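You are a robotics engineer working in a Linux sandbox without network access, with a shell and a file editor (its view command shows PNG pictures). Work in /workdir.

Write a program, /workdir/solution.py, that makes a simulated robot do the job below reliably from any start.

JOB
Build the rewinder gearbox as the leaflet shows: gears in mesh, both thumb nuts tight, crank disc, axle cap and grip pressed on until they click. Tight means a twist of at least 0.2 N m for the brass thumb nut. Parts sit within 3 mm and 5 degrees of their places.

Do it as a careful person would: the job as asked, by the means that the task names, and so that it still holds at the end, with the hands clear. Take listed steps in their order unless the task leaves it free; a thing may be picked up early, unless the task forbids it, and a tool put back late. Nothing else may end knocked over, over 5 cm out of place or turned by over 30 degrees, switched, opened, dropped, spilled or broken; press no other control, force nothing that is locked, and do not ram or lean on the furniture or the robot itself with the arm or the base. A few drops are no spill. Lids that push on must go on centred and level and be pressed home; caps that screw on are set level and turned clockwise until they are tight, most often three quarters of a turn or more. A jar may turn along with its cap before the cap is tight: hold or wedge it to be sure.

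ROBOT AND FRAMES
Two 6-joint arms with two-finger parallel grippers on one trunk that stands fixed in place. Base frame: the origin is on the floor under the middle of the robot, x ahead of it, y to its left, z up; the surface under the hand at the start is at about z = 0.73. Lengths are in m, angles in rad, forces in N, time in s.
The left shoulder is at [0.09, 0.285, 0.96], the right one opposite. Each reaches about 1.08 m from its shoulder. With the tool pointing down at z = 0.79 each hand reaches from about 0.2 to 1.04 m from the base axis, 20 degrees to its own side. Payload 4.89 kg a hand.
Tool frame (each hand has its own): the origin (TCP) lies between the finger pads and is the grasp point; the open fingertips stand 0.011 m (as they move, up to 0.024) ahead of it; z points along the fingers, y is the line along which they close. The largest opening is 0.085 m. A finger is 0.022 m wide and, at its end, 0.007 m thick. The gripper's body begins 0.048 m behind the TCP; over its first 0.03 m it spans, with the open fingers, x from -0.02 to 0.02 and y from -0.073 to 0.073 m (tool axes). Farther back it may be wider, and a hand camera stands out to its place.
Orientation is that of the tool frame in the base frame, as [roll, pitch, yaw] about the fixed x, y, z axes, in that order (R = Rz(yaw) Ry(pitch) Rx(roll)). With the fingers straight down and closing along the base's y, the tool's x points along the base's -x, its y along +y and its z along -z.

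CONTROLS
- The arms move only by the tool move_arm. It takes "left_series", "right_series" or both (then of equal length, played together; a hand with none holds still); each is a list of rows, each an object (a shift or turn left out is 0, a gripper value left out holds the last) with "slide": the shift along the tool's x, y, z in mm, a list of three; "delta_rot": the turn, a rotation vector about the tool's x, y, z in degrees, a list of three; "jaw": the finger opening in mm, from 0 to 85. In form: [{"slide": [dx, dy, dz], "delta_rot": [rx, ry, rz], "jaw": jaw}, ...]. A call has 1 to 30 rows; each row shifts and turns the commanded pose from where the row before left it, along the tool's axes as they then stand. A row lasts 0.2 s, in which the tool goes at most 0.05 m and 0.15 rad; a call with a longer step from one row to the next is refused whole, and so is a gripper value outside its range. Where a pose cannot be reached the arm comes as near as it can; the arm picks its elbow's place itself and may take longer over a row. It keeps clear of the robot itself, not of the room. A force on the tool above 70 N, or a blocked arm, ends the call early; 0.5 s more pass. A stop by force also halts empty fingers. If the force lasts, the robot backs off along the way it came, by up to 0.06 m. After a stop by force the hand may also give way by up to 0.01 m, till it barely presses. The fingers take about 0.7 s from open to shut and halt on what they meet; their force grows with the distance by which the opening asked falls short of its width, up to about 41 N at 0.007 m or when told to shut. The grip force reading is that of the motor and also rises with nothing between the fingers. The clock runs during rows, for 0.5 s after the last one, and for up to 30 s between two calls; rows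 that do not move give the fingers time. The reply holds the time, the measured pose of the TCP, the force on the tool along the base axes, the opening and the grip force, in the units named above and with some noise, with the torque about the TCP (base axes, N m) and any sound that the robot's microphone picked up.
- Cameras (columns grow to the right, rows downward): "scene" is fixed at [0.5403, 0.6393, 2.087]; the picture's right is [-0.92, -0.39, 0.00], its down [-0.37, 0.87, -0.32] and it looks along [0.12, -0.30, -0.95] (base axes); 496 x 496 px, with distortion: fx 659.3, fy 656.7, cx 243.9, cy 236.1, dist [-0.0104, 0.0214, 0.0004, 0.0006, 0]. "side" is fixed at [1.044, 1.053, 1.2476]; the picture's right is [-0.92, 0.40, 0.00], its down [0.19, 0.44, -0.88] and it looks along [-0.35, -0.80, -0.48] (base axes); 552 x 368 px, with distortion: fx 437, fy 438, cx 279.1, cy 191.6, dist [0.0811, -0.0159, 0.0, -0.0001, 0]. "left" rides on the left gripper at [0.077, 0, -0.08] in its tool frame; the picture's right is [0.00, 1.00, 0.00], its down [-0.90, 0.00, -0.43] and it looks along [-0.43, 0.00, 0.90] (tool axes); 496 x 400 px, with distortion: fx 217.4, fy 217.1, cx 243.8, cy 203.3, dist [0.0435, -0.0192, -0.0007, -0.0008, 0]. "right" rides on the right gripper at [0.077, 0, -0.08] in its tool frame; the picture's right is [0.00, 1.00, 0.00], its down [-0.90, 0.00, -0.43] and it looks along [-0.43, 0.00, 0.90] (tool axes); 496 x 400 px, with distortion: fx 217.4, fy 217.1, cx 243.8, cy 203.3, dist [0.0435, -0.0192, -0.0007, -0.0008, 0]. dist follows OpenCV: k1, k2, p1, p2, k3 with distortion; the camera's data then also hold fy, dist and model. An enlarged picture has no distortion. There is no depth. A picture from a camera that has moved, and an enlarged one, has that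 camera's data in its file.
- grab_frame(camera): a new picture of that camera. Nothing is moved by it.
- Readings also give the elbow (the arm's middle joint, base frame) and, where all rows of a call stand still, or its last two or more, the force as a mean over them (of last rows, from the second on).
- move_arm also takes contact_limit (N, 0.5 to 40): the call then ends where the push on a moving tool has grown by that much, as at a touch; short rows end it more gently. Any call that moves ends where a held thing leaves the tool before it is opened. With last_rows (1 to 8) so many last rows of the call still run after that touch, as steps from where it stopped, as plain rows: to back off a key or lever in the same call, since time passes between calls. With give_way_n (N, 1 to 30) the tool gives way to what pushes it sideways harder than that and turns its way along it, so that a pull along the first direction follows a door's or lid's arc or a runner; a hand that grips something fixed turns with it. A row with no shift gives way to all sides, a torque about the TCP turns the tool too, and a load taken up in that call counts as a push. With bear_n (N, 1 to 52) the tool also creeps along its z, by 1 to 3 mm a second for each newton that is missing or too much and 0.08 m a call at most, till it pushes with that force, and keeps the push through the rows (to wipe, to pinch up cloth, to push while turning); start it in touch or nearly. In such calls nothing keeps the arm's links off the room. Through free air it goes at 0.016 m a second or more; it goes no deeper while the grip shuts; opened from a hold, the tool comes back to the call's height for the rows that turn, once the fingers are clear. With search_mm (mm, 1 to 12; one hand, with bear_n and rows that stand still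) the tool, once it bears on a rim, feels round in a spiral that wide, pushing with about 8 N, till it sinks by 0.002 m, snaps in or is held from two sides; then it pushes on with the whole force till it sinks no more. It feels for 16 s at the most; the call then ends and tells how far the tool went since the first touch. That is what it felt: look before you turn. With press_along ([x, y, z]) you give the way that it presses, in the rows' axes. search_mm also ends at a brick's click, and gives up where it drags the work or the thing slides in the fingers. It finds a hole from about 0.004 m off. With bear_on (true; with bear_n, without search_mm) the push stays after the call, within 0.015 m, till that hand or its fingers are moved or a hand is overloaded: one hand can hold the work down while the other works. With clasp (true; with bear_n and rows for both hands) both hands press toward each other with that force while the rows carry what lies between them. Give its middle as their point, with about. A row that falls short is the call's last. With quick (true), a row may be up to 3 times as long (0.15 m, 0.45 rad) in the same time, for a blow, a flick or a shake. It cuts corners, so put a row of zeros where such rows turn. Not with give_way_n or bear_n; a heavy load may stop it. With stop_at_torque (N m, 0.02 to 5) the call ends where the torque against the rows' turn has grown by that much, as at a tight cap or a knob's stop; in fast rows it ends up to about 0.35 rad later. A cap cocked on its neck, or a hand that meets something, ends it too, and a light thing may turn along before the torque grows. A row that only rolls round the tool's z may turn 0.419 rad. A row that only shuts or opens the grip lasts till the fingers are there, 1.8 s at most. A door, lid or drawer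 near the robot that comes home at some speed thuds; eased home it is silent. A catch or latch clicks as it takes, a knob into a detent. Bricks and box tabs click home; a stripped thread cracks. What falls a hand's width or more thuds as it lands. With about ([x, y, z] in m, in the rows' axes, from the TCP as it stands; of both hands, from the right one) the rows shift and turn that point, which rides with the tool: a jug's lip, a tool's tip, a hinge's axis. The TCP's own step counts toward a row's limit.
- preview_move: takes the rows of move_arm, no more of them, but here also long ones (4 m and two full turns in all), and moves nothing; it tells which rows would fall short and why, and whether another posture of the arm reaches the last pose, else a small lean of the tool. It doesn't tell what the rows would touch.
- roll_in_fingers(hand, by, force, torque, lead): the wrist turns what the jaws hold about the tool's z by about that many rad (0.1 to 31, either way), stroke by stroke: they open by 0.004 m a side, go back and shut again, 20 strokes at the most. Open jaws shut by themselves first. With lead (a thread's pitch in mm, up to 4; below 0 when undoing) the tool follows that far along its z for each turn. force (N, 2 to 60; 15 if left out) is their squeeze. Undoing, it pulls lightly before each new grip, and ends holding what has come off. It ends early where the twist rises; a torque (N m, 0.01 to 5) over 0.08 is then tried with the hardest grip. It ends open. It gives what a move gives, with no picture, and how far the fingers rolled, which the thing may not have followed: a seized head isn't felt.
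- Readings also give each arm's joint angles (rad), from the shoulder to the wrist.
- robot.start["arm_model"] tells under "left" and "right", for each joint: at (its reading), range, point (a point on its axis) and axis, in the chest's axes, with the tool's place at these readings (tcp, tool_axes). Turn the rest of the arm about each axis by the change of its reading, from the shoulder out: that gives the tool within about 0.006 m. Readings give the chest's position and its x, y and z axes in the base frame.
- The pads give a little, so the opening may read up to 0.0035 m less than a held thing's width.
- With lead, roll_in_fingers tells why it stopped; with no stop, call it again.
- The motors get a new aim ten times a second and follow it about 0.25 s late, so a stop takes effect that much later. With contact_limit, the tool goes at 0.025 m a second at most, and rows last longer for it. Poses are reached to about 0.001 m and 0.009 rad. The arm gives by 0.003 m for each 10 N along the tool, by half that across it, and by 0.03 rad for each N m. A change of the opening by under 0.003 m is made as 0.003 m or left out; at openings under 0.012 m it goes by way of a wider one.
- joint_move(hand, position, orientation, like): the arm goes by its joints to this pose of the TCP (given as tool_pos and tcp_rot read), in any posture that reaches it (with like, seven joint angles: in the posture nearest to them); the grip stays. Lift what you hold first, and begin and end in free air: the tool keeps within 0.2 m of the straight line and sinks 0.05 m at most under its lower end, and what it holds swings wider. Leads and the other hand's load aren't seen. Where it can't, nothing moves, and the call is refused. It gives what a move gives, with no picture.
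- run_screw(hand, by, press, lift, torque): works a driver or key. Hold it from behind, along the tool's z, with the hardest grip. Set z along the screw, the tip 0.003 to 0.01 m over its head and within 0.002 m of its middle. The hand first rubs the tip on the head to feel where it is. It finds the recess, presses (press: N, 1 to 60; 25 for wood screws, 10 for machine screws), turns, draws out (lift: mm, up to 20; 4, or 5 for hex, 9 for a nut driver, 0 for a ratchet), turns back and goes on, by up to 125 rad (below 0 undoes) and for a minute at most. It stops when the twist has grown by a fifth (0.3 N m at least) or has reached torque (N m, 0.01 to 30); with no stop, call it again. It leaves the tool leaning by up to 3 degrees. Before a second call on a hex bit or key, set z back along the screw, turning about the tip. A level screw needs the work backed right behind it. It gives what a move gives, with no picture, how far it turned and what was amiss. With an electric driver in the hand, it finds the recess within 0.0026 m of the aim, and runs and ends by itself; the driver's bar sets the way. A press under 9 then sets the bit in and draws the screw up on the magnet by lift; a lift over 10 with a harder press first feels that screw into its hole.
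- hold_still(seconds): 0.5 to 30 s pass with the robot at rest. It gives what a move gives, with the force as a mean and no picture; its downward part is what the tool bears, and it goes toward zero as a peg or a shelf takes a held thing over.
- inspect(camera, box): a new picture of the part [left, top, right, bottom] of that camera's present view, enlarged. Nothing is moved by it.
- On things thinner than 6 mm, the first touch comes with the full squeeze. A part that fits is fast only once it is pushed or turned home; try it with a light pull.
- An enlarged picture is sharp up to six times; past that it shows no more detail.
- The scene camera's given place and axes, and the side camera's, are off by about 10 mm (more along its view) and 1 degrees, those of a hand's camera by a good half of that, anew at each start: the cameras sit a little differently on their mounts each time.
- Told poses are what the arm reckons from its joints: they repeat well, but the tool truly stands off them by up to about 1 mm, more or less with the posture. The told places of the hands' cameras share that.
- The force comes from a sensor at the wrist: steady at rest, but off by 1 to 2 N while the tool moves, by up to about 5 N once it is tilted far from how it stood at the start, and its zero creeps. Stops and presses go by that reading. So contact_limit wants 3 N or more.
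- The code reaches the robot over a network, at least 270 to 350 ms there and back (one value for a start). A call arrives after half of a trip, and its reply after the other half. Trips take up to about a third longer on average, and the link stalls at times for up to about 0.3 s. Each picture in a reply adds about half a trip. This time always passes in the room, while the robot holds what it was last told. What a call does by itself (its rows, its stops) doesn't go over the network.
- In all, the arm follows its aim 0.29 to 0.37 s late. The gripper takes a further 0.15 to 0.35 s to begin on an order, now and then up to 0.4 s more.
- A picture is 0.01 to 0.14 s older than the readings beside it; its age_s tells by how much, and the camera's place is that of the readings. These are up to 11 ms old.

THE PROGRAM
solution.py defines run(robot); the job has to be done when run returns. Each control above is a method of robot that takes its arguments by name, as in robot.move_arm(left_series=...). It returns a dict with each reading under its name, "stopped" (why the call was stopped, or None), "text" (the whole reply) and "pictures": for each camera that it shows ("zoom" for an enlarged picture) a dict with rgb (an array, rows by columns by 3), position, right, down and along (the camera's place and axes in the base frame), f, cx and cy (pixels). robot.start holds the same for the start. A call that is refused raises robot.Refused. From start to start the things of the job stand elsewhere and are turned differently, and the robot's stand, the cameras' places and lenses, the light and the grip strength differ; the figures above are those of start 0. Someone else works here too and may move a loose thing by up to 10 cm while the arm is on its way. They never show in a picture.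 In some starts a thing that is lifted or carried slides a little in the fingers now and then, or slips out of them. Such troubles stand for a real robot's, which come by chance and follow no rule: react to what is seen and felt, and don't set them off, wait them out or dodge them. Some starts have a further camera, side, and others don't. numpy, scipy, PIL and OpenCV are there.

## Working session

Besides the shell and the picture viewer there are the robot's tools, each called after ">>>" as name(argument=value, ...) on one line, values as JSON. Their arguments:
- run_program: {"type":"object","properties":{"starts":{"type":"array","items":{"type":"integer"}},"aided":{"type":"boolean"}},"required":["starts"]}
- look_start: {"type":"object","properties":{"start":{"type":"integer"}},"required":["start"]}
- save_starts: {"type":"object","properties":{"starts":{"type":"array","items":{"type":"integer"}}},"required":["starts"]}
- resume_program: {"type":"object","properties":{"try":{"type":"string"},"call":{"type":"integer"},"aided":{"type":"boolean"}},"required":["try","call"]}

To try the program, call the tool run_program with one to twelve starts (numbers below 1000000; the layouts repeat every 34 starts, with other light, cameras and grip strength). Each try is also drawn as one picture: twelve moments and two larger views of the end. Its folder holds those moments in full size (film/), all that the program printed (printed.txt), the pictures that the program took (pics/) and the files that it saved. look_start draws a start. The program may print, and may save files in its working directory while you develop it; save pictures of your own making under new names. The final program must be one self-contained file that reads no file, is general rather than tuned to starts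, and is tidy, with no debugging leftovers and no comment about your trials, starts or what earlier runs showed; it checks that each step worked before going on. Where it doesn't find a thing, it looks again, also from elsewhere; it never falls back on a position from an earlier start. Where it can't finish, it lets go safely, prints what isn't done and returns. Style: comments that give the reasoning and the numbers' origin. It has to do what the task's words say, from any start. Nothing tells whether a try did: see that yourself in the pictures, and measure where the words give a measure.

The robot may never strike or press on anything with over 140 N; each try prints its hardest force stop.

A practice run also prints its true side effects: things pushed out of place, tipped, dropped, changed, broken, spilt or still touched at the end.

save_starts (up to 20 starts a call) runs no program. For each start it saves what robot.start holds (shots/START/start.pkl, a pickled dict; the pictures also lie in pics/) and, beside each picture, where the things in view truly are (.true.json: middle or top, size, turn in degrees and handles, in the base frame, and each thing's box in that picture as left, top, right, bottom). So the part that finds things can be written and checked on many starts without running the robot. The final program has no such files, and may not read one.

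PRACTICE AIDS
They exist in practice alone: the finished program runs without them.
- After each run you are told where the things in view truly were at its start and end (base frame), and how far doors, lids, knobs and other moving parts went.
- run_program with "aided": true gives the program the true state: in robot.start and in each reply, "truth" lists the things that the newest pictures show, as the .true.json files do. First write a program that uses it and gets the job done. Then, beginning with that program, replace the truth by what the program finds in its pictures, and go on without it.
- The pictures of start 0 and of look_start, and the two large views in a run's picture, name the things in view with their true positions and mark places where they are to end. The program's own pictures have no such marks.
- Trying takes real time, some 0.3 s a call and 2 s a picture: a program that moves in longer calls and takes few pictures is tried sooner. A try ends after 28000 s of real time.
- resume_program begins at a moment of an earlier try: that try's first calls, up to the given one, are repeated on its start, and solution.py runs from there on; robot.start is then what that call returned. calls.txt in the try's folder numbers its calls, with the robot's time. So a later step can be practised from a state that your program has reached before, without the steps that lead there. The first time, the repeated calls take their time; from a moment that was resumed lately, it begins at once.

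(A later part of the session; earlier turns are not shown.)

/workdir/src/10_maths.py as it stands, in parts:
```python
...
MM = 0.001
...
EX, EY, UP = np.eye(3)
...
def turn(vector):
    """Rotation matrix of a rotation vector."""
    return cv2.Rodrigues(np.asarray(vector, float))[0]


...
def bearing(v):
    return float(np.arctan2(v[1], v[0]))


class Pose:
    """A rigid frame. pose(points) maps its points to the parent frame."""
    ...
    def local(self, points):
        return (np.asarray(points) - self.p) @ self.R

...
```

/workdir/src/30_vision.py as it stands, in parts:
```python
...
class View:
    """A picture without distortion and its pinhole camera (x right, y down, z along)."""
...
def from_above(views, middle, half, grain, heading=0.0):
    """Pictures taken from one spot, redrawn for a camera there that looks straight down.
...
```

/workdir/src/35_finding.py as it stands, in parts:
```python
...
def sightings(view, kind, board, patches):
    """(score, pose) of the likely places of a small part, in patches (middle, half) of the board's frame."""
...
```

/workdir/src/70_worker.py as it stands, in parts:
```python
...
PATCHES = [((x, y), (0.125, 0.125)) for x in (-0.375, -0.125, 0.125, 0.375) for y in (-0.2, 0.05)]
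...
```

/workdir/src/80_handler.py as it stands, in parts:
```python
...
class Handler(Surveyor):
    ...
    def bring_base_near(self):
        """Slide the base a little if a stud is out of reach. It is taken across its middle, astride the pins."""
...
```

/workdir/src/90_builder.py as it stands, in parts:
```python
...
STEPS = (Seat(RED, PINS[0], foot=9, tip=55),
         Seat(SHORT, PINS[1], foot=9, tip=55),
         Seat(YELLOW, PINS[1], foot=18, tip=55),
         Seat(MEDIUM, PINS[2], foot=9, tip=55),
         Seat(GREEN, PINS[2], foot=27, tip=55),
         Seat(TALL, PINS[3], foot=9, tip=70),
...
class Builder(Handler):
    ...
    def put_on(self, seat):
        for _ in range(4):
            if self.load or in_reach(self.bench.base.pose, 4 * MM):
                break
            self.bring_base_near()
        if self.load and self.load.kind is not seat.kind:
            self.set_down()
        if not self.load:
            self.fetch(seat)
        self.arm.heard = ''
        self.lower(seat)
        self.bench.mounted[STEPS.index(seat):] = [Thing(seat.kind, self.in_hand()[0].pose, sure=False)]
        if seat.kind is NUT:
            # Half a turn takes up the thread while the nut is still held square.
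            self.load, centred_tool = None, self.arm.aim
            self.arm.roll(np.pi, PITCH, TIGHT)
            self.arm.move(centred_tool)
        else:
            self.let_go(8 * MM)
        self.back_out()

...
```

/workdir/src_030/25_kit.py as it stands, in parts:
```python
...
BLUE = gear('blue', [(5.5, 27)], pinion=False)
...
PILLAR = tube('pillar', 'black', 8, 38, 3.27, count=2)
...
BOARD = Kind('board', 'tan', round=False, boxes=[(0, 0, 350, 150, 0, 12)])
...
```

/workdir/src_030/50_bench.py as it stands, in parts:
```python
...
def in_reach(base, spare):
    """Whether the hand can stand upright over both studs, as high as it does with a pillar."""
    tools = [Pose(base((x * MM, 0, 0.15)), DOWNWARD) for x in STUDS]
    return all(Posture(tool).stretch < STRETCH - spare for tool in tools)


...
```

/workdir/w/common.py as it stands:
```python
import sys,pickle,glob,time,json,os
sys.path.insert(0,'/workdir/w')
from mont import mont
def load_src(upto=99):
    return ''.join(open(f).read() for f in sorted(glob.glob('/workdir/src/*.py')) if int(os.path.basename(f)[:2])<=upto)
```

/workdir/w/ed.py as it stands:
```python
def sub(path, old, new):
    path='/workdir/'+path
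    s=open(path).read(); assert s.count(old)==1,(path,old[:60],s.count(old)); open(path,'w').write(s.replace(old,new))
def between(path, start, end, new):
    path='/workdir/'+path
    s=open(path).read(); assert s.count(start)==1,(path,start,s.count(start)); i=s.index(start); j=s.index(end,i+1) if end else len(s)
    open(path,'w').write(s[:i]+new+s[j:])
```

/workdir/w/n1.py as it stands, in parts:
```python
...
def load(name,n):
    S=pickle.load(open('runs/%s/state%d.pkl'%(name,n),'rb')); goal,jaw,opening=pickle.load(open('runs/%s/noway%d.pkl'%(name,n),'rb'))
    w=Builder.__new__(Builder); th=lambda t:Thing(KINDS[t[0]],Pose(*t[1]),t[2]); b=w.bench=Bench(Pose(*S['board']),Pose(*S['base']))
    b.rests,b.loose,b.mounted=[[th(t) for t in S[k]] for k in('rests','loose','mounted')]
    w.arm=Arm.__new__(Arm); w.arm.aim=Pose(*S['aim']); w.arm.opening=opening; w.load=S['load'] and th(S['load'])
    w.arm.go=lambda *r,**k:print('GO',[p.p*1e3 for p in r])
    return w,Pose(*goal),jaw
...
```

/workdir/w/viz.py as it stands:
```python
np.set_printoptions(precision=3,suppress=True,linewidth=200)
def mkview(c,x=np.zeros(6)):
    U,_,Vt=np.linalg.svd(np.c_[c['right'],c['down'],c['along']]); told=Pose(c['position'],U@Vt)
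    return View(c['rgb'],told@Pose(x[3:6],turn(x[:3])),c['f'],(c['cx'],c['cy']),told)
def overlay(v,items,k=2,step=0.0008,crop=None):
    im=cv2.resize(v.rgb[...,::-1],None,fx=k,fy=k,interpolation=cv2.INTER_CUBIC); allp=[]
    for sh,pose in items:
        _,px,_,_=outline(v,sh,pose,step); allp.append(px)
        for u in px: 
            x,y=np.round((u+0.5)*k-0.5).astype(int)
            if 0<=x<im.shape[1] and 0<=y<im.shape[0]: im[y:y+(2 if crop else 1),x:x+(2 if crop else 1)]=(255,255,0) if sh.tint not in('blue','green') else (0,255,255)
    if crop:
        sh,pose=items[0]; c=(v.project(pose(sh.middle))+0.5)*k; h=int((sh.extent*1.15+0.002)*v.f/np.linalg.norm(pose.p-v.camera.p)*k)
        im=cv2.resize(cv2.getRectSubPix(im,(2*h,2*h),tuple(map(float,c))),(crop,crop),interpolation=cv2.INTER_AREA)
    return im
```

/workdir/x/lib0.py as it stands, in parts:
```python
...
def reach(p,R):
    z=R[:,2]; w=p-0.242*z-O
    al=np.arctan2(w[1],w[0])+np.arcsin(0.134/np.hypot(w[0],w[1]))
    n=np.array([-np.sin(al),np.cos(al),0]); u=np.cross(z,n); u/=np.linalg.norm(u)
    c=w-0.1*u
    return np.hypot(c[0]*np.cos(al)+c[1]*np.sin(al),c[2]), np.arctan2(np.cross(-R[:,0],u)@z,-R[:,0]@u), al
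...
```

```bash
cd /workdir && cat w/g1.py; ls runs/033_start47 | head -40; cat runs/033_start47/printed.txt | head; cat src/35_finding.py
```

```text
from common import *
import re
exec(load_src(90)); exec(open('w/viz.py').read())
KINDS={k.name:k for k in (BASE,BRIDGE,RED,YELLOW,GREEN,BLUE,SHORT,MEDIUM,TALL,PILLAR,NUT,DISC,CAP,GRIP,BOARD,LEAFLET,RESTS)}
HAND_CAMERA = Pose(np.array([76.9, 0, -79.55]) * MM, turn(-EY * 25.5 * DEG) @ turn(UP * np.pi / 2)); tool_of=lambda v:v.told@HAND_CAMERA.inverse()
np.set_printoptions(precision=2,suppress=True,linewidth=200)
class Run:
    def __init__(s,name):
        s.d='/workdir/runs/'+name; calls=[l.split() for l in open(s.d+'/calls.txt') if l[0].isdigit()]
        ins=[int(c[0]) for c in calls if c[-1]=='inspect']; pics=sorted(glob.glob(s.d+'/pics/*_zoom.json'),key=lambda f:int(os.path.basename(f).split('_')[0]))
        s.pic=dict(zip(ins[::-1],pics[::-1])); s.states=sorted(int(re.findall(r'state(\d+)',f)[0]) for f in glob.glob(s.d+'/state*.pkl'))
        s.log=open(s.d+'/log.txt').read().split('\n')
    def state(s,n):
        S=pickle.load(open(s.d+'/state%d.pkl'%max([k for k in s.states if k<=n] or s.states[:1]),'rb')); th=lambda t:Thing(KINDS[t[0]],Pose(*t[1]),t[2]); b=Bench(Pose(*S['board']),Pose(*S['base']))
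        b.rests,b.loose,b.mounted=[[th(t) for t in S[k]] for k in('rests','loose','mounted')]; return b,Pose(*S['mount'])
    def view(s,n,mount,opening=40):
        j=json.load(open(s.pic[n])); j['rgb']=cv2.imread(s.pic[n][:-4]+'png')[...,::-1].copy(); v=view_of(j); v.camera=v.told@mount; v.screens=[(hand_shape(opening),tool_of(v))]; v.age=j['age_s']; return v
if __name__=='__main__':
    r=Run('025_start28'); b,m=r.state(623); print(len(r.pic)); ims=[]
    for n in (623,624,625):
        v=r.view(n,m,37); print(b.base.pose.local(v.camera.p)*1e3,b.base.pose.R.T@v.camera.axis,v.f,v.centre,v.age); ims.append(overlay(v,[(b.gearbox(),b.base.pose)],1))
    mont(ims,3,1,'/tmp/m.png')
calls.txt
film
film.png
log.txt
ov
pics
printed.txt
scene124.pkl
scene19.pkl
scene331.pkl
solution.py
state137.pkl
state173.pkl
state195.pkl
state225.pkl
state248.pkl
state289.pkl
state313.pkl
state361.pkl
state383.pkl
state406.pkl
state432.pkl
state479.pkl
state534.pkl
state568.pkl
state604.pkl
The gearbox is built.
[]


# ---------------------------------------------------------------------------
# Finding things in pictures
# ---------------------------------------------------------------------------

HALF_TURN = turn(UP * np.pi)
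PLUS_MINUS = np.array([-1, 1])


def spins(step, end=360):
    """Rotations about the upright, step degrees apart."""
    return [turn(UP * a * DEG) for a in np.arange(0, end, step)]


def tilts(step, low, high):
    """Rotations that spread a part's axis evenly between two angles (degrees) from the upright."""
    return [turn(level(a) * tilt * DEG) for tilt in np.arange(low, high + 1, step)
            for a in np.linspace(0, 2 * np.pi, max(1, round(360 * np.sin(tilt * DEG) / step)), endpoint=False)]


def stiff(shift, tilt, axes=np.eye(3)):
    """Stiffness for refine from how far (mm, degrees) the pose may be off along and about these axes.

    The edges of one picture share much of their error, so each counts as 0.5 mm off.
    """
    weights = (0.5 * MM / np.r_[np.multiply(shift, MM), np.multiply(tilt, DEG)]) ** 2
    frame = np.kron(np.eye(2), axes)
    return frame @ np.diag(weights) @ frame.T


ON_THE_LEVEL = stiff((50, 50, 0.01), (0.01, 0.01, 50))
NO_LEANING = stiff((9, 9, 9), (0.01, 0.01, 9))


def best(fits):
    return max(fits, key=lambda fit: fit.score)


def dot_likeness(views, pose, dots):
    """How well the pictures show these (tint, place in mm) dots of a thing at pose."""
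    total = 0.0
    for view, (tint, place) in itertools.product(views, dots):
        pixels = view.project(pose(circle(*place[:2], 1.5, place[2], 8)[0] * MM))
        if view.covers(pixels).all():
            column, row = np.round(pixels).astype(int).T
            total += likeness(view.rgb[row, column][None], tint).mean()
    return total


def right_way_round(views, kind, pose):
    """The base and the bridge have the same outline when turned end for end; their dots tell."""
    dots = [BRIDGE_DOT] + [('black', (PINS[3], y, 6)) for y in (-4.5, 4.5)] if kind is BRIDGE else BASE_DOTS
    return max((pose, pose @ Pose(R=HALF_TURN)), key=lambda p: dot_likeness(views, p, dots))


def find_board(whole, tiles):
    """The board in the scene camera's frame, with its y toward the leaflet, away from the arm."""
    middle = whole.on_plane(whole.centre, TABLE_HEIGHT)
    guesses = scan(whole, BOARD, spins(2, 180), middle, (0.3, 0.3), keep=2)
    if not guesses:
        return None
    fit = best(refine([whole], BOARD, pose, (16, 10, 6, 4), stiff((30, 30, 5), (0.3, 0.3, 9)))
               for _, pose in guesses)
    pose = refine(tiles, BOARD, fit.pose, (6, 4, 2.5, 1.5, 1), stiff((30, 30, 10), (0.7, 0.7, 9))).pose
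    if pose.R[:, 1] @ (pose.p - SHOULDER) < 0:
        pose = pose @ Pose(R=HALF_TURN)
    return pose if fit.share > 0.3 else None


def find_long(view, kind, board, lift):
    """The base or the bridge, lying level at lift over the board's top."""
    middle = board((0, 0, BOARD.height + lift + kind.height / 2))
    guesses = scan(view, kind, spins(2, 180 if kind is BRIDGE else 360), middle, (0.35, 0.2),
                   bearing(board.R[:, 0]), keep=3)
    fits = []
    for _, pose in guesses:
        pose = refine([view], kind, pose, (6, 4, 2.5, 1.5), ON_THE_LEVEL).pose
        fits.append(refine([view], kind, right_way_round([view], kind, pose), (1.5, 1), ON_THE_LEVEL))
    # The row of pins or holes also fits fairly well when it is shifted by one of them.
    return sorted((fit for fit in fits if not any(
        other.score > fit.score and np.linalg.norm(other.pose.p - fit.pose.p) < 0.08 for other in fits)),
        key=lambda fit: -fit.score)


def resting_ways(kind):
    """The orientations to scan for. Flat parts look much the same when they lean."""
    if kind is DISC:
        return spins(60)
    if kind.teeth:
        return [np.eye(3)]
    if kind is NUT:
        return [np.eye(3)] + tilts(45, 55, 55)
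    return [np.eye(3)] + [R @ turn(EY * np.pi / 2) for R in spins(20, 180)]


def sightings(view, kind, board, patches):
    """(score, pose) of the likely places of a small part, in patches (middle, half) of the board's frame."""
    found = []
    for middle, half in patches:
        for _, group in itertools.groupby(resting_ways(kind), lambda R: round(R[2, 2], 2)):
            group = list(group)
            rise = -((kind.corners - kind.middle) @ group[0][2]).min()
            for score, pose in scan(view, kind, group, board(np.r_[middle, BOARD.height + rise]), half,
                                    bearing(board.R[:, 0])):
                # Beside the board it stands lower, and so farther along the ray.
                ray = pose(kind.middle) - view.camera.p
                if (np.abs(board.local(pose(kind.middle))[:2]) > BOARD.boxes[0, 2:4]).any():
                    pose = pose.shifted(ray * BOARD.height / -ray[2])
                found.append((score, pose))
    return sorted(found, key=lambda f: -f[0])


@functools.lru_cache(maxsize=None)
def all_ways(kind):
    """Orientations close enough together that one of them is near any that the part may have."""
    if kind is BRIDGE:
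        return spins(3, 180)
    if kind is DISC:
        return [R @ S for R in tilts(20, 0, 60) + tilts(20, 160, 180) for S in spins(45)]
    return tilts(15, 0, 90 if kind.reversible else 180)


def lowest(kind, pose):
    return pose(kind.corners)[:, 2].min()


def flipped(kind, pose):
    """The part turned over, with its widest stretch where it was."""
    return pose.turned(turn(pose.R[:, 0] * np.pi), pose(UP * kind.holds[0, 1:].mean()))


def phases(kind, pose):
    """A gear's teeth are 15 degrees apart; the fine fit finds them from a third of that."""
    return [pose @ Pose(R=turn(UP * a * DEG)) for a in ((0, 5, 10) if kind.teeth else (0,))]


def settle(views, kind, pose):
    """The fine fit from a coarse pose. The wide parts need a finer search first."""
    middle, floor = pose(kind.middle), lowest(kind, pose) + PLUS_MINUS * 6 * MM
    if kind is BRIDGE:
        nearby = [turn(UP * a * DEG / 2) @ pose.R for a in range(-4, 5)]
        pose = right_way_round(views, kind, search(views, kind, nearby, middle, 6 * MM, floor)[0])
        # Its upper and lower edges are easily taken for each other, so it is first fitted level, from three heights.
        pose = best(refine(views, kind, pose.shifted(UP * z * MM), (4, 2.5, 1.5, 0.8, 0.5, 0.3), NO_LEANING)
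                    for z in (-3, 0, 3)).pose
    elif kind.teeth or kind is DISC:
        turns = [turn(UP * a * DEG) for a in ((0,) if kind.teeth else (-15, 0, 15))]
        pose = search(views, kind, [R @ pose.R @ S for R in tilts(5, 0, 10) for S in turns], middle, 5 * MM, floor)[0]
    return best(refine(views, kind, start) for start in phases(kind, pose))


def squared_up(views, kind, pose):
    """A part that is nearly upright, or upside down, stands on a flat face. The thin bridge shows its lean poorly."""
    if kind.reversible and pose.axis[2] < 0:
        pose = flipped(kind, pose)
    if abs(pose.axis[2]) > np.cos((10 if kind is BRIDGE else 4) * DEG):
        pose = pose.turned(swing(pose.axis, UP * np.sign(pose.axis[2])), pose(kind.middle))
    return refine(views, kind, pose, (0.7, 0.4, 0.3), NO_LEANING)


def identify(views, kinds, middle, span, floor, possible):
    """(kind, fit) of the part that best explains the views near middle. possible(kind, pose) sifts the fits."""
    found = []
    for kind in kinds:
        poses = search(views, kind, all_ways(kind), middle, span, floor, keep=4)
        if not kind.reversible and kind is not BRIDGE:
            poses += [flipped(kind, pose) for pose in poses[:2]]
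        found += [(kind, settle(views, kind, pose)) for pose in poses]
    kind, fit = max(found, key=lambda f: (possible(f[0], f[1].pose), f[1].score))
    return kind, squared_up(views, kind, fit.pose)


def fit_mount(looks, mount, base):
    """The hand camera's error on its mount, and the base's pose, that explain all looks at the base.

    A look is a view and its edge matches. Turning the hand about its own axis tells the mount's
    shift across that axis, leaning it tells the shift along it, and shifting it tells the mount's turn.
    """
    def posed(x):
        return Pose(x[:3], turn(x[3:6])), Pose(base.p + x[6:9], turn(x[9:]) @ base.R)

    def errors(x):
        mount, base = posed(x)
        found = []
        for view, (points, pixels, normals, weights, _) in looks:
            view.camera = view.told @ mount
            found.append(misfit(view, base, points, pixels, normals) * weights / MM)
        found = np.concatenate(found)
        # Stray edges count less, and what the looks don't tell yet stays near the told mount.
        return np.r_[found / (1 + (found / 0.2) ** 2) ** 0.25, x[:3] / (2 * MM), x[3:6] / (0.2 * DEG)]

    x = np.r_[mount.p, turn_vector(mount.R), np.zeros(6)]
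    x = least_squares(errors, x, x_scale=0.01, max_nfev=18).x
    return (*posed(x), float(np.median(np.abs(errors(x)))) * MM)
```

```bash
cd /workdir && cat > /tmp/q.py <<'E'
import sys; sys.path.insert(0,'w')
from g1 import *
d='runs/033_start47/'
S=pickle.load(open(d+'state137.pkl','rb')); board=Pose(*S['board']); err=Pose(*S['scene'])
ims=[]
for n in (19,124,331):
    vs=[View(cv2.imdecode(a,1),err@Pose(*t),f,c,Pose(*t)) for a,t,f,c in pickle.load(open(d+'scene%d.pkl'%n,'rb'))]
    m=from_above(vs[1:], board((0, -0.05, BOARD.height)), (0.54, 0.32), 0.6 * MM, bearing(board.R[:, 0]))
    print(n,[(round(s,2),(p(BLUE.middle)*1e3).round()) for s,p in sightings(m,BLUE,board,PATCHES)[:5]])
    ims.append(cv2.resize(m.rgb[...,::-1],None,fx=.5,fy=.5,interpolation=cv2.INTER_AREA))
cv2.imwrite('/tmp/m.png',np.vstack(ims))
E
python3 /tmp/q.py
```

```text
19 [(np.float64(31.54), array([521.,  72., 754.])), (np.float64(29.39), array([1055.,  495.,  754.])), (np.float64(29.05), array([707., 260., 754.])), (np.float64(28.85), array([853.,  90., 754.])), (np.float64(27.96), array([990., 554., 754.]))]
124 [(np.float64(33.49), array([990., 554., 754.])), (np.float64(30.8), array([1055.,  495.,  754.])), (np.float64(30.08), array([521.,  72., 754.])), (np.float64(29.05), array([707., 259., 754.])), (np.float64(29.02), array([853.,  90., 754.]))]
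331 [(np.float64(29.74), array([521.,  73., 754.])), (np.float64(29.35), array([707., 260., 754.])), (np.float64(29.08), array([853.,  90., 754.])), (np.float64(12.41), array([874., 252., 754.])), (np.float64(10.43), array([726.,  -1., 754.]))]
```

View /tmp/m.png

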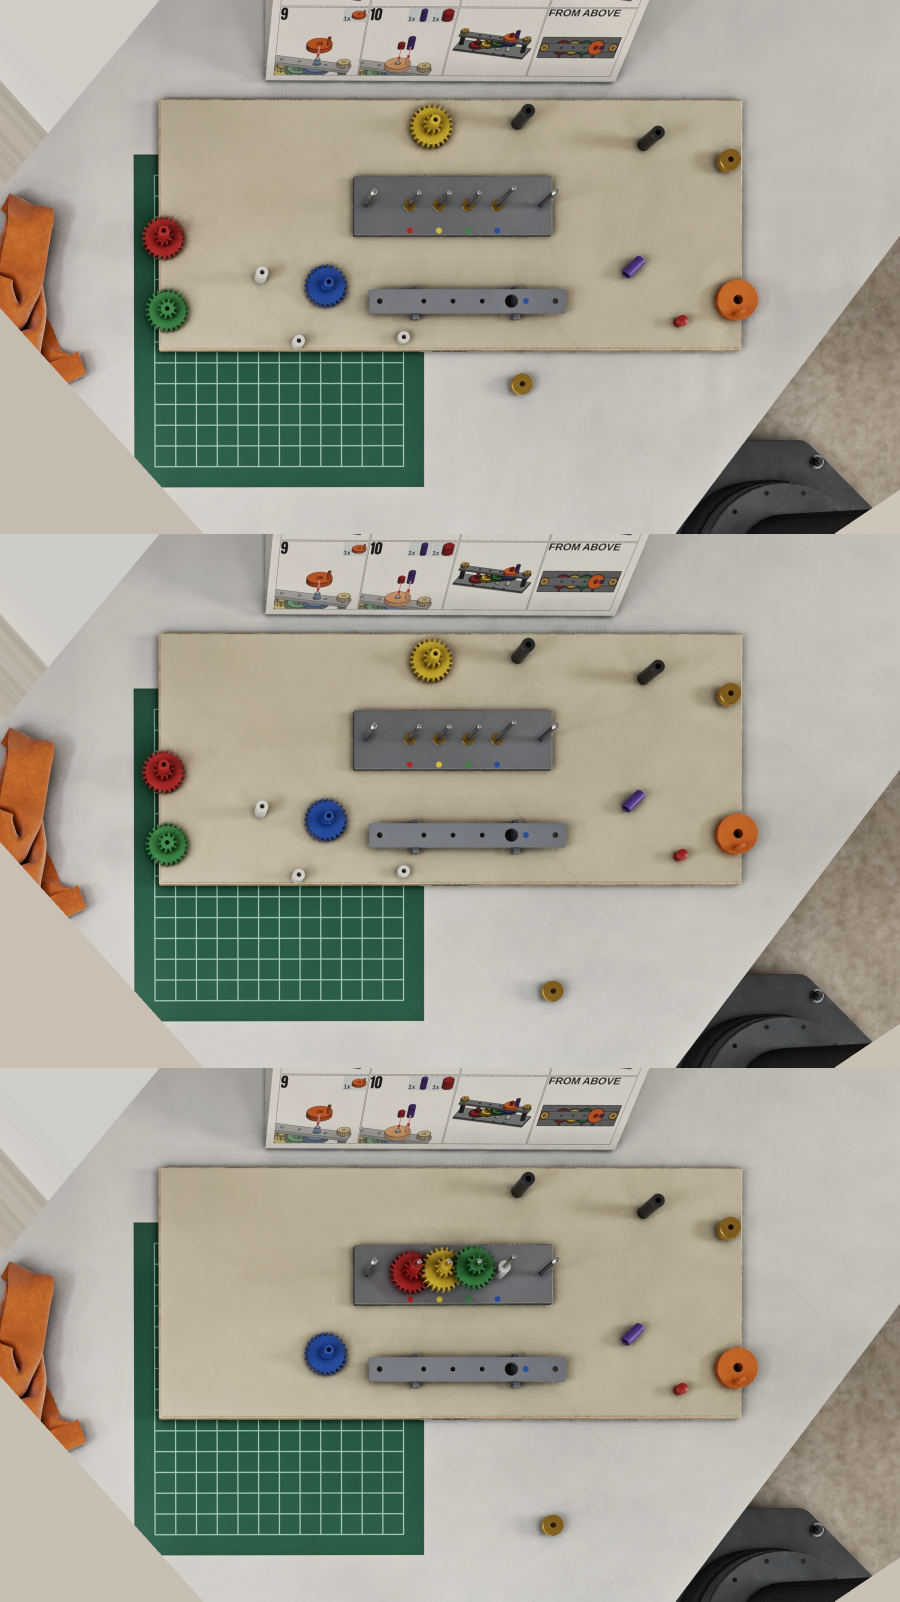

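```bash
cd /workdir && cat src/30_vision.py
```

```text
# ---------------------------------------------------------------------------
# Vision: pictures, a coarse search by templates and a fine fit to edges
# ---------------------------------------------------------------------------

# Hue (degrees), its tolerance, and the saturation range over which a pixel
# begins to count. Yellow and brass share the board's hue, so they need more
# saturation; the cutting mat is a bluer green (hue 150) than the gear.
HUES = {'red': (358, 11, 0.25, 0.45), 'orange': (19, 9, 0.40, 0.60), 'yellow': (47, 13, 0.50, 0.70),
        'brass': (40, 13, 0.48, 0.68), 'green': (122, 17, 0.15, 0.35), 'blue': (222, 16, 0.30, 0.50),
        'purple': (266, 20, 0.22, 0.42), 'tan': (42, 22, 0.08, 0.2)}
# Red, green and blue of the board and of the white table, as ratios, in a picture without a colour cast.
BOARD_COLOUR, TABLE_COLOUR = (1.07, 1, 0.835), (1.015, 1, 0.965)


def colour_gains(pixels, colour):
    """The factors for red, green and blue that give most of these pixels their true colour."""
    gains = colour / np.maximum(np.median(pixels, axis=0), 1)
    return np.clip(gains / gains[1], 0.8, 1.25)


def table_gains(rgb):
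    """colour_gains for a picture of the whole work place, in whose middle the brightest is the table."""
    pixels = rgb[len(rgb) // 5:-len(rgb) // 5, len(rgb) // 5:-len(rgb) // 5].reshape(-1, 3)
    pixels = pixels[pixels.max(axis=1) < 250]
    brightness = pixels.mean(axis=1)
    return colour_gains(pixels[brightness >= np.percentile(brightness, 60)], TABLE_COLOUR)


def ramp(x, low, high):
    return np.clip((x - low) / (high - low), 0, 1)


def likeness(rgb, tint):
    """How much each pixel looks like this material, from 0 to 1."""
    hue, saturation, value = cv2.split(cv2.cvtColor(rgb / np.float32(255), cv2.COLOR_RGB2HSV))
    if tint == 'white':
        return ramp(rgb[..., 2] / np.float32(255), 0.3, 0.9) * ramp(saturation, 0.3, 0.08)
    if tint == 'black':
        return ramp(value, 0.42, 0.2) * ramp(saturation * value, 0.16, 0.08)
    if tint == 'grey':
        return ramp(saturation, 0.22, 0.12) * ramp(value, 0.72, 0.6) * ramp(value, 0.12, 0.22)
    centre, width, low, high = HUES[tint]
    off = np.abs((hue - centre + 180) % 360 - 180)
    return ramp(off, 1.4 * width, 0.8 * width) * ramp(saturation, low, high) * ramp(value, 0.05, 0.12)


class View:
    """A picture without distortion and its pinhole camera (x right, y down, z along)."""

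    def __init__(self, rgb, camera, f, centre, told=None, screens=()):
        self.rgb = rgb
        self.camera = camera
        self.f = f
        self.centre = np.array(centre, float)
        self.told = told                 # the camera's pose before its mount error is taken out
        self.screens = list(screens)     # (shape, pose) of known things that may hide the subject
        self.known = np.ones(rgb.shape[:2], np.uint8)
        self._smooth = None

    def project(self, points):
        seen = self.camera.local(points)
        return self.centre + self.f * seen[..., :2] / np.maximum(seen[..., 2:], 1e-3)

    def on_plane(self, pixels, z):
        """Where the rays through these pixels meet the height z."""
        flat = (np.asarray(pixels, float) - self.centre) / self.f
        ray = np.concatenate([flat, np.ones_like(flat[..., :1])], axis=-1) @ self.camera.R.T
        return self.camera.p + ray * (z - self.camera.p[2]) / ray[..., 2:]

    def covers(self, pixels, border=0):
        size = np.array(self.rgb.shape[1::-1]) - 1
        return ((pixels >= border) & (pixels <= size - border)).all(axis=-1)

    def matrix(self):
        lens = np.array([[self.f, 0, self.centre[0]], [0, self.f, self.centre[1]], [0, 0, 1]])
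        return lens @ self.camera.R.T

    def smooth(self):
        if self._smooth is None:
            self._smooth = cv2.GaussianBlur(self.rgb.astype(np.float32), (0, 0), 0.8)
        return self._smooth

    def hidden(self, points):
        result = np.zeros(len(points), bool)
        for shape, pose in self.screens:
            result |= shape.hides(pose.local(points), pose.local(self.camera.p), 0.3 * MM)
        return result


def from_above(views, middle, half, grain, heading=0.0):
    """Pictures taken from one spot, redrawn for a camera there that looks straight down.

    A level thing then keeps its shape wherever it lies. The result spans
    middle +- half (x along heading), with grain metres to a pixel.
    """
    camera = Pose(views[0].camera.p, turn(UP * heading) @ np.diag([1.0, -1, -1]))
    size = np.ceil(2 * np.broadcast_to(half, 2) / grain).astype(int)
    result = View(np.zeros((size[1], size[0], 3), np.uint8), camera,
                  (camera.p[2] - middle[2]) / grain, (0, 0), screens=views[0].screens)
    result.centre = (size - 1) / 2 - result.project(middle)
    result.known[:] = 0
    for view in views:
        shrink = grain * view.f / np.linalg.norm(middle - camera.p)
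        source = cv2.GaussianBlur(view.rgb, (0, 0), max(0.3, 0.4 * shrink))
        warp = result.matrix() @ np.linalg.inv(view.matrix())
        inside = cv2.warpPerspective(255 * view.known, warp, tuple(size)) == 255
        drawn = cv2.warpPerspective(source, warp, tuple(size), borderMode=cv2.BORDER_REPLICATE)
        use = inside | (result.known == 0)
        result.rgb[use] = drawn[use]
        result.known[inside] = 1
    return result


def evidence(view, tint, grain):
    """Three maps for templates: edge direction (doubled angle, two maps) and the material."""
    image = np.log(cv2.GaussianBlur(view.rgb.astype(np.float32), (0, 0), 0.6) + 25)
    gx, gy = (cv2.Sobel(image, cv2.CV_32F, *order) / 8 for order in ((1, 0), (0, 1)))
    xx, yy, xy = (gx * gx).mean(axis=2), (gy * gy).mean(axis=2), (gx * gy).mean(axis=2)
    # Faint and strong edges count alike once they stand above the picture's grain.
    scale = cv2.erode(view.known, np.ones((5, 5))) / (xx + yy + 0.035 ** 2)
    like = likeness(view.rgb, tint).astype(np.float32)
    contrast = (like - cv2.GaussianBlur(like, (0, 0), 3 * MM / grain)) * view.known
    maps = [cv2.GaussianBlur(m * scale, (0, 0), 0.8) for m in (xx - yy, 2 * xy)]
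    return cv2.merge([*maps, contrast * np.float32(grain / MM)])


def outline(view, shape, pose, step, with_teeth=True):
    """The shape's visible edge points, their pixels and the edges' normals in the picture."""
    points, tangents = shape.edges(pose.local(view.camera.p), step, with_teeth)
    pixels = view.project(pose(points))
    along = view.project(pose(points + 0.1 * MM * tangents)) - pixels
    length = np.linalg.norm(along, axis=1) / (0.1 * MM * view.f / np.linalg.norm(pose.p - view.camera.p))
    keep = (length > 0.25) & ~view.hidden(pose(points))
    along = unit(along[keep])
    return points[keep], pixels[keep], np.c_[-along[:, 1], along[:, 0]], np.minimum(length[keep], 1.0)


def silhouette(view, shape, pose, size, corner=(0, 0)):
    mask = np.zeros(size, np.uint8)
    for hull in shape.hulls:
        pixels = np.round((view.project(pose(hull)) - corner) * 8).astype(np.int32)
        cv2.fillConvexPoly(mask, cv2.convexHull(pixels), 1, shift=3)
    return mask


def template_scores(view, maps, shape, pose, grain):
    """Score of the posed shape for each pixel to which its middle could be shifted."""
    middle = view.project(pose(shape.middle))
    reach = int(np.abs(view.project(pose(shape.corners)) - middle).max()) + 3
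    size = 2 * reach + 1
    step = max(1.2 * MM, 2 * grain)
    _, pixels, normals, lengths = outline(view, shape, pose, step, with_teeth=False)
    template = np.zeros((size, size, 3), np.float32)
    template[..., 2] = 2 * silhouette(view, shape, pose, (size, size), middle - reach)
    column, row = np.clip(np.round(pixels - middle + reach).astype(int), 0, size - 1).T
    weight = lengths * step / grain
    template[row, column, 0] = weight * (normals[:, 0] ** 2 - normals[:, 1] ** 2)
    template[row, column, 1] = weight * 2 * normals[:, 0] * normals[:, 1]
    scores = sum(cv2.filter2D(m, -1, t, borderType=cv2.BORDER_CONSTANT)
                 for m, t in zip(cv2.split(maps), cv2.split(template)))
    # An edge that the template has and the picture lacks counts against it.
    return (scores - 0.25 * weight.sum()) * grain / MM


def search(views, shape, rotations, middle, span, floor, keep=1):
    """Poses at which the shape may stand, best first.

    Its middle lies within span of middle sideways, and its lowest point between the two heights of floor.
    """
    grain = np.clip(shape.extent / 28, 0.4 * MM, 2 * MM)
    flats = [from_above([v], middle, span + np.ptp(floor) + 1.5 * shape.extent, grain) for v in views]
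    maps = [evidence(flat, shape.tint, grain) for flat in flats]
    rises = [-((shape.corners - shape.middle) @ R[2]).min() for R in rotations]
    steps = np.arange(-(span // (1.5 * grain)), span // (1.5 * grain) + 1) * 1.5 * grain
    heights = np.arange(floor[0] + min(rises), floor[1] + max(rises) + 2 * grain, 1.5 * grain)
    grid = np.stack(np.meshgrid(heights, middle[1] + steps, middle[0] + steps, indexing='ij')[::-1], axis=-1)
    cells = [np.clip(np.round(flat.project(grid)).astype(int), 0, flat.rgb.shape[0] - 1) for flat in flats]
    found = []
    for R, rise in zip(rotations, rises):
        pose = Pose(middle - R @ shape.middle, R)
        layers = slice(*np.searchsorted(heights, (floor[0] + rise - grain, floor[1] + rise + grain)))
        total = sum(template_scores(flat, m, shape, pose, grain)[cell[layers, ..., 1], cell[layers, ..., 0]]
                    for flat, m, cell in zip(flats, maps, cells))
        found.append((total.max(), pose.shifted(grid[layers].reshape(-1, 3)[total.argmax()] - middle)))
    return [pose for _, pose in sorted(found, key=lambda f: -f[0])[:keep]]


def scan(view, shape, rotations, middle, half, heading=0.0, keep=4):
    """The best (score, pose) pairs of the shape in one view, with its middle at the height of middle."""
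    grain = np.clip(np.sqrt(shape.extent * MM) / 5, 0.7 * MM, 4 * MM)
    flat = from_above([view], middle, np.add(half, 1.3 * shape.extent), grain, heading)
    maps = evidence(flat, shape.tint, grain)
    scores = np.array([template_scores(flat, maps, shape, Pose(middle - R @ shape.middle, R), grain)
                       for R in rotations])
    best = scores.max(axis=0)
    rows, columns = np.nonzero((best == cv2.dilate(best, np.ones((9, 9)))) & (best > 0))
    places = flat.on_plane(np.c_[columns, rows], middle[2])
    inside = (np.abs((places - middle) @ turn(UP * heading))[:, :2] <= half).all(axis=1)
    found = []
    for k in np.argsort(np.where(inside, -best[rows, columns], np.inf))[:min(keep, inside.sum())]:
        R = rotations[scores[:, rows[k], columns[k]].argmax()]
        found.append((best[rows[k], columns[k]], Pose(places[k] - R @ shape.middle, R)))
    return found


def edge_matches(view, shape, pose, reach, step):
    """For each model edge point, the nearest clear edge of the picture within reach (m).

    Returns model points, matched pixels, normals, and weights (0 where there is none).
    """
    points, pixels, normals, lengths = outline(view, shape, pose, step)
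    radius = max(2.5, reach * view.f / np.linalg.norm(pose(shape.middle) - view.camera.p))
    keep = view.covers(pixels, radius + 4)
    points, pixels, normals, lengths = points[keep], pixels[keep], normals[keep], lengths[keep]
    if not len(points):
        return points, pixels, normals, lengths, lengths
    offsets = np.arange(-np.ceil(radius) - 2, np.ceil(radius) + 2.5)
    along = np.c_[normals[:, 1], -normals[:, 0]]
    strips = []
    for side in (-1.5, 0, 1.5):
        at = (pixels + side * along)[:, None] + offsets[None, :, None] * normals[:, None]
        strips.append(cv2.remap(view.smooth(), at.astype(np.float32), None, cv2.INTER_LINEAR))
    profile = np.mean(strips, axis=0)
    across = np.linalg.norm(profile[:, 2:] - profile[:, :-2], axis=2) / 2
    lengthwise = np.linalg.norm(strips[2] - strips[0], axis=2)[:, 1:-1] / 3
    before, here, after = across[:, :-2], across[:, 1:-1], across[:, 2:]
    # A peak must be sharp, above the noise, and of an edge that runs the model's way.
    noise = 2.0 + 0.012 * np.linalg.norm(profile[:, 2:-2], axis=2)
    clear = here ** 2 / (here ** 2 + noise ** 2) * ramp(lengthwise[:, 1:-1] / (here + 1e-3), 0.8, 0.4)
    clear *= (here > before) & (here >= after)
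    offsets = offsets[2:-2]
    merit = clear * (here + 1e-3) ** 0.2 * np.exp(-0.5 * (offsets / (0.7 * radius)) ** 2)
    pick = np.arange(len(points)), merit.argmax(axis=1)
    bend = np.minimum(before[pick] - 2 * here[pick] + after[pick], -1e-6)
    shift = offsets[pick[1]] + np.clip(0.5 * (before[pick] - after[pick]) / bend, -0.5, 0.5)
    return points, pixels + shift[:, None] * normals, normals, clear[pick] * lengths, lengths


def misfit(view, pose, points, pixels, normals):
    """Distances (m, at the part) of the projected model points from their matched edges."""
    world = pose(points)
    return ((view.project(world) - pixels) * normals).sum(axis=1) * view.camera.local(world)[:, 2] / view.f


class Fit:
    """A pose with the share and the length (mm) of the model's edges that the pictures confirm."""

    def __init__(self, pose, share, length, colour):
        self.pose, self.share, self.length, self.colour = pose, share, length, colour
        self.score = length * (1 - 0.35 / max(share, 0.01))


def refine(views, shape, pose, reaches=(2.0, 1.2, 0.7, 0.4, 0.3), stiffness=None, step=None):
    """Fit the pose to the edges in all views, with a window (mm) that narrows each round.

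    stiffness (6 x 6, for a shift of the middle and a turn about it, world axes)
    holds the pose to where it began, in units of one edge point.
    """
    step = step or max(0.8 * MM, shape.extent / 40)
    stiffness = np.zeros((6, 6)) if stiffness is None else stiffness
    scale = np.r_[np.ones(3), np.full(3, shape.extent)]
    moved = np.zeros(6)
    for reach in np.array(reaches) * MM:
        matches = [edge_matches(view, shape, pose, reach, step) for view in views]
        for _ in range(3):
            middle = pose(shape.middle)
            normal, pull = np.diag(0.02 * scale ** 2) + stiffness, -stiffness @ moved
            for view, (points, pixels, normals, weights, _) in zip(views, matches):
                error = misfit(view, pose, points, pixels, normals)
                flat = (pixels - view.centre) / view.f
                slope = np.c_[normals, -(normals * flat).sum(axis=1)] @ view.camera.R.T
                jacobian = np.c_[slope, np.cross(pose(points) - middle, slope)]
                weights = weights / (1 + (error / (0.5 * reach)) ** 2) ** 2
                normal += jacobian.T @ (jacobian * weights[:, None])
                pull -= jacobian.T @ (error * weights)
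            change = np.linalg.solve(normal, pull)
            moved += change
            pose = pose.turned(turn(change[3:]), middle).shifted(change[:3])
    return judge(views, shape, pose, step)


def judge(views, shape, pose, step):
    confirmed, expected, colours = 0.0, 1e-9, [np.zeros((1, 3), np.uint8)]
    for view in views:
        points, pixels, normals, weights, lengths = edge_matches(view, shape, pose, 0.5 * MM, step)
        pixel = np.linalg.norm(pose.p - view.camera.p) / view.f
        error = misfit(view, pose, points, pixels, normals) / max(0.25 * MM, 0.8 * pixel)
        confirmed += (weights * np.exp(-0.5 * error ** 2)).sum()
        expected += lengths.sum()
        # The colour is taken just inside the edges, since the rest may be hidden.
        inside = view.project(pose(points + 1.2 * MM * unit(shape.middle - points)))
        column, row = np.round(inside[view.covers(inside)]).astype(int).T
        colours.append(view.rgb[row, column])
    colour = float(likeness(np.vstack(colours)[None], shape.tint).mean())
    return Fit(pose, confirmed / expected, confirmed * step / MM, colour)
```

```bash
cd /workdir && cat > /tmp/e.py <<'E'
from ed import *
sub('src/30_vision.py',"""    inside = (np.abs((places - middle) @ turn(UP * heading))[:, :2] <= half).all(axis=1)
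""","""    # Neighbouring scans overlap a little, or each would leave a part on their border to the other.
    inside = (np.abs((places - middle) @ turn(UP * heading))[:, :2] <= np.add(half, 3 * grain)).all(axis=1)
""")
sub('src/90_builder.py',"""        for _ in range(4):
            if self.load or in_reach(self.bench.base.pose, 4 * MM):
                break
            self.bring_base_near()
""","""        # The pillars need the most reach. The base is best moved while it is bare, so then more is asked for.
        spare = 4 * MM if self.bench.mounted else 7 * MM
        for _ in range(4):
            if self.load or seat.place.p[2] > PILLAR.height or in_reach(self.bench.base.pose, spare):
                break
            self.bring_base_near()
""")
E
PYTHONPATH=w python3 /tmp/e.py; python3 /tmp/q.py; python3 - <<'E'
import sys; sys.path.insert(0,'/workdir/w')
from g1 import *
S=pickle.load(open('/workdir/runs/033_start47/state137.pkl','rb')); board=Pose(*S['board'])
print(board.local(np.array([.87588,.39841,.75]))*1e3)
print([(s.kind.name,s.place.p[2]) for s in STEPS])
E
```

```text
19 [(np.float64(265.69), array([876., 399., 754.])), (np.float64(253.01), array([876., 399., 754.])), (np.float64(31.54), array([521.,  72., 754.])), (np.float64(29.39), array([1055.,  495.,  754.])), (np.float64(29.05), array([707., 260., 754.]))]
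124 [(np.float64(265.16), array([876., 399., 754.])), (np.float64(253.52), array([876., 399., 754.])), (np.float64(33.49), array([990., 554., 754.])), (np.float64(30.8), array([1055.,  495.,  754.])), (np.float64(30.08), array([521.,  72., 754.]))]
331 [(np.float64(264.14), array([876., 399., 754.])), (np.float64(252.03), array([876., 399., 754.])), (np.float64(29.74), array([521.,  73., 754.])), (np.float64(29.35), array([707., 260., 754.])), (np.float64(29.08), array([853.,  90., 754.]))]
[-149.05  -74.3    21.59]
[('red gear', np.float64(0.009000000000000001)), ('short spacer', np.float64(0.009000000000000001)), ('yellow gear', np.float64(0.018000000000000002)), ('medium spacer', np.float64(0.009000000000000001)), ('green gear', np.float64(0.027)), ('tall spacer', np.float64(0.009000000000000001)), ('blue gear', np.float64(0.036000000000000004)), ('pillar', np.float64(0.008)), ('pillar', np.float64(0.008)), ('bridge', np.float64(0.046)), ('thumb nut', np.float64(0.052000000000000005)), ('thumb nut', np.float64(0.052000000000000005)), ('crank disc', np.float64(0.0535)), ('axle cap', np.float64(0.0635)), ('grip', np.float64(0.0095))]
```

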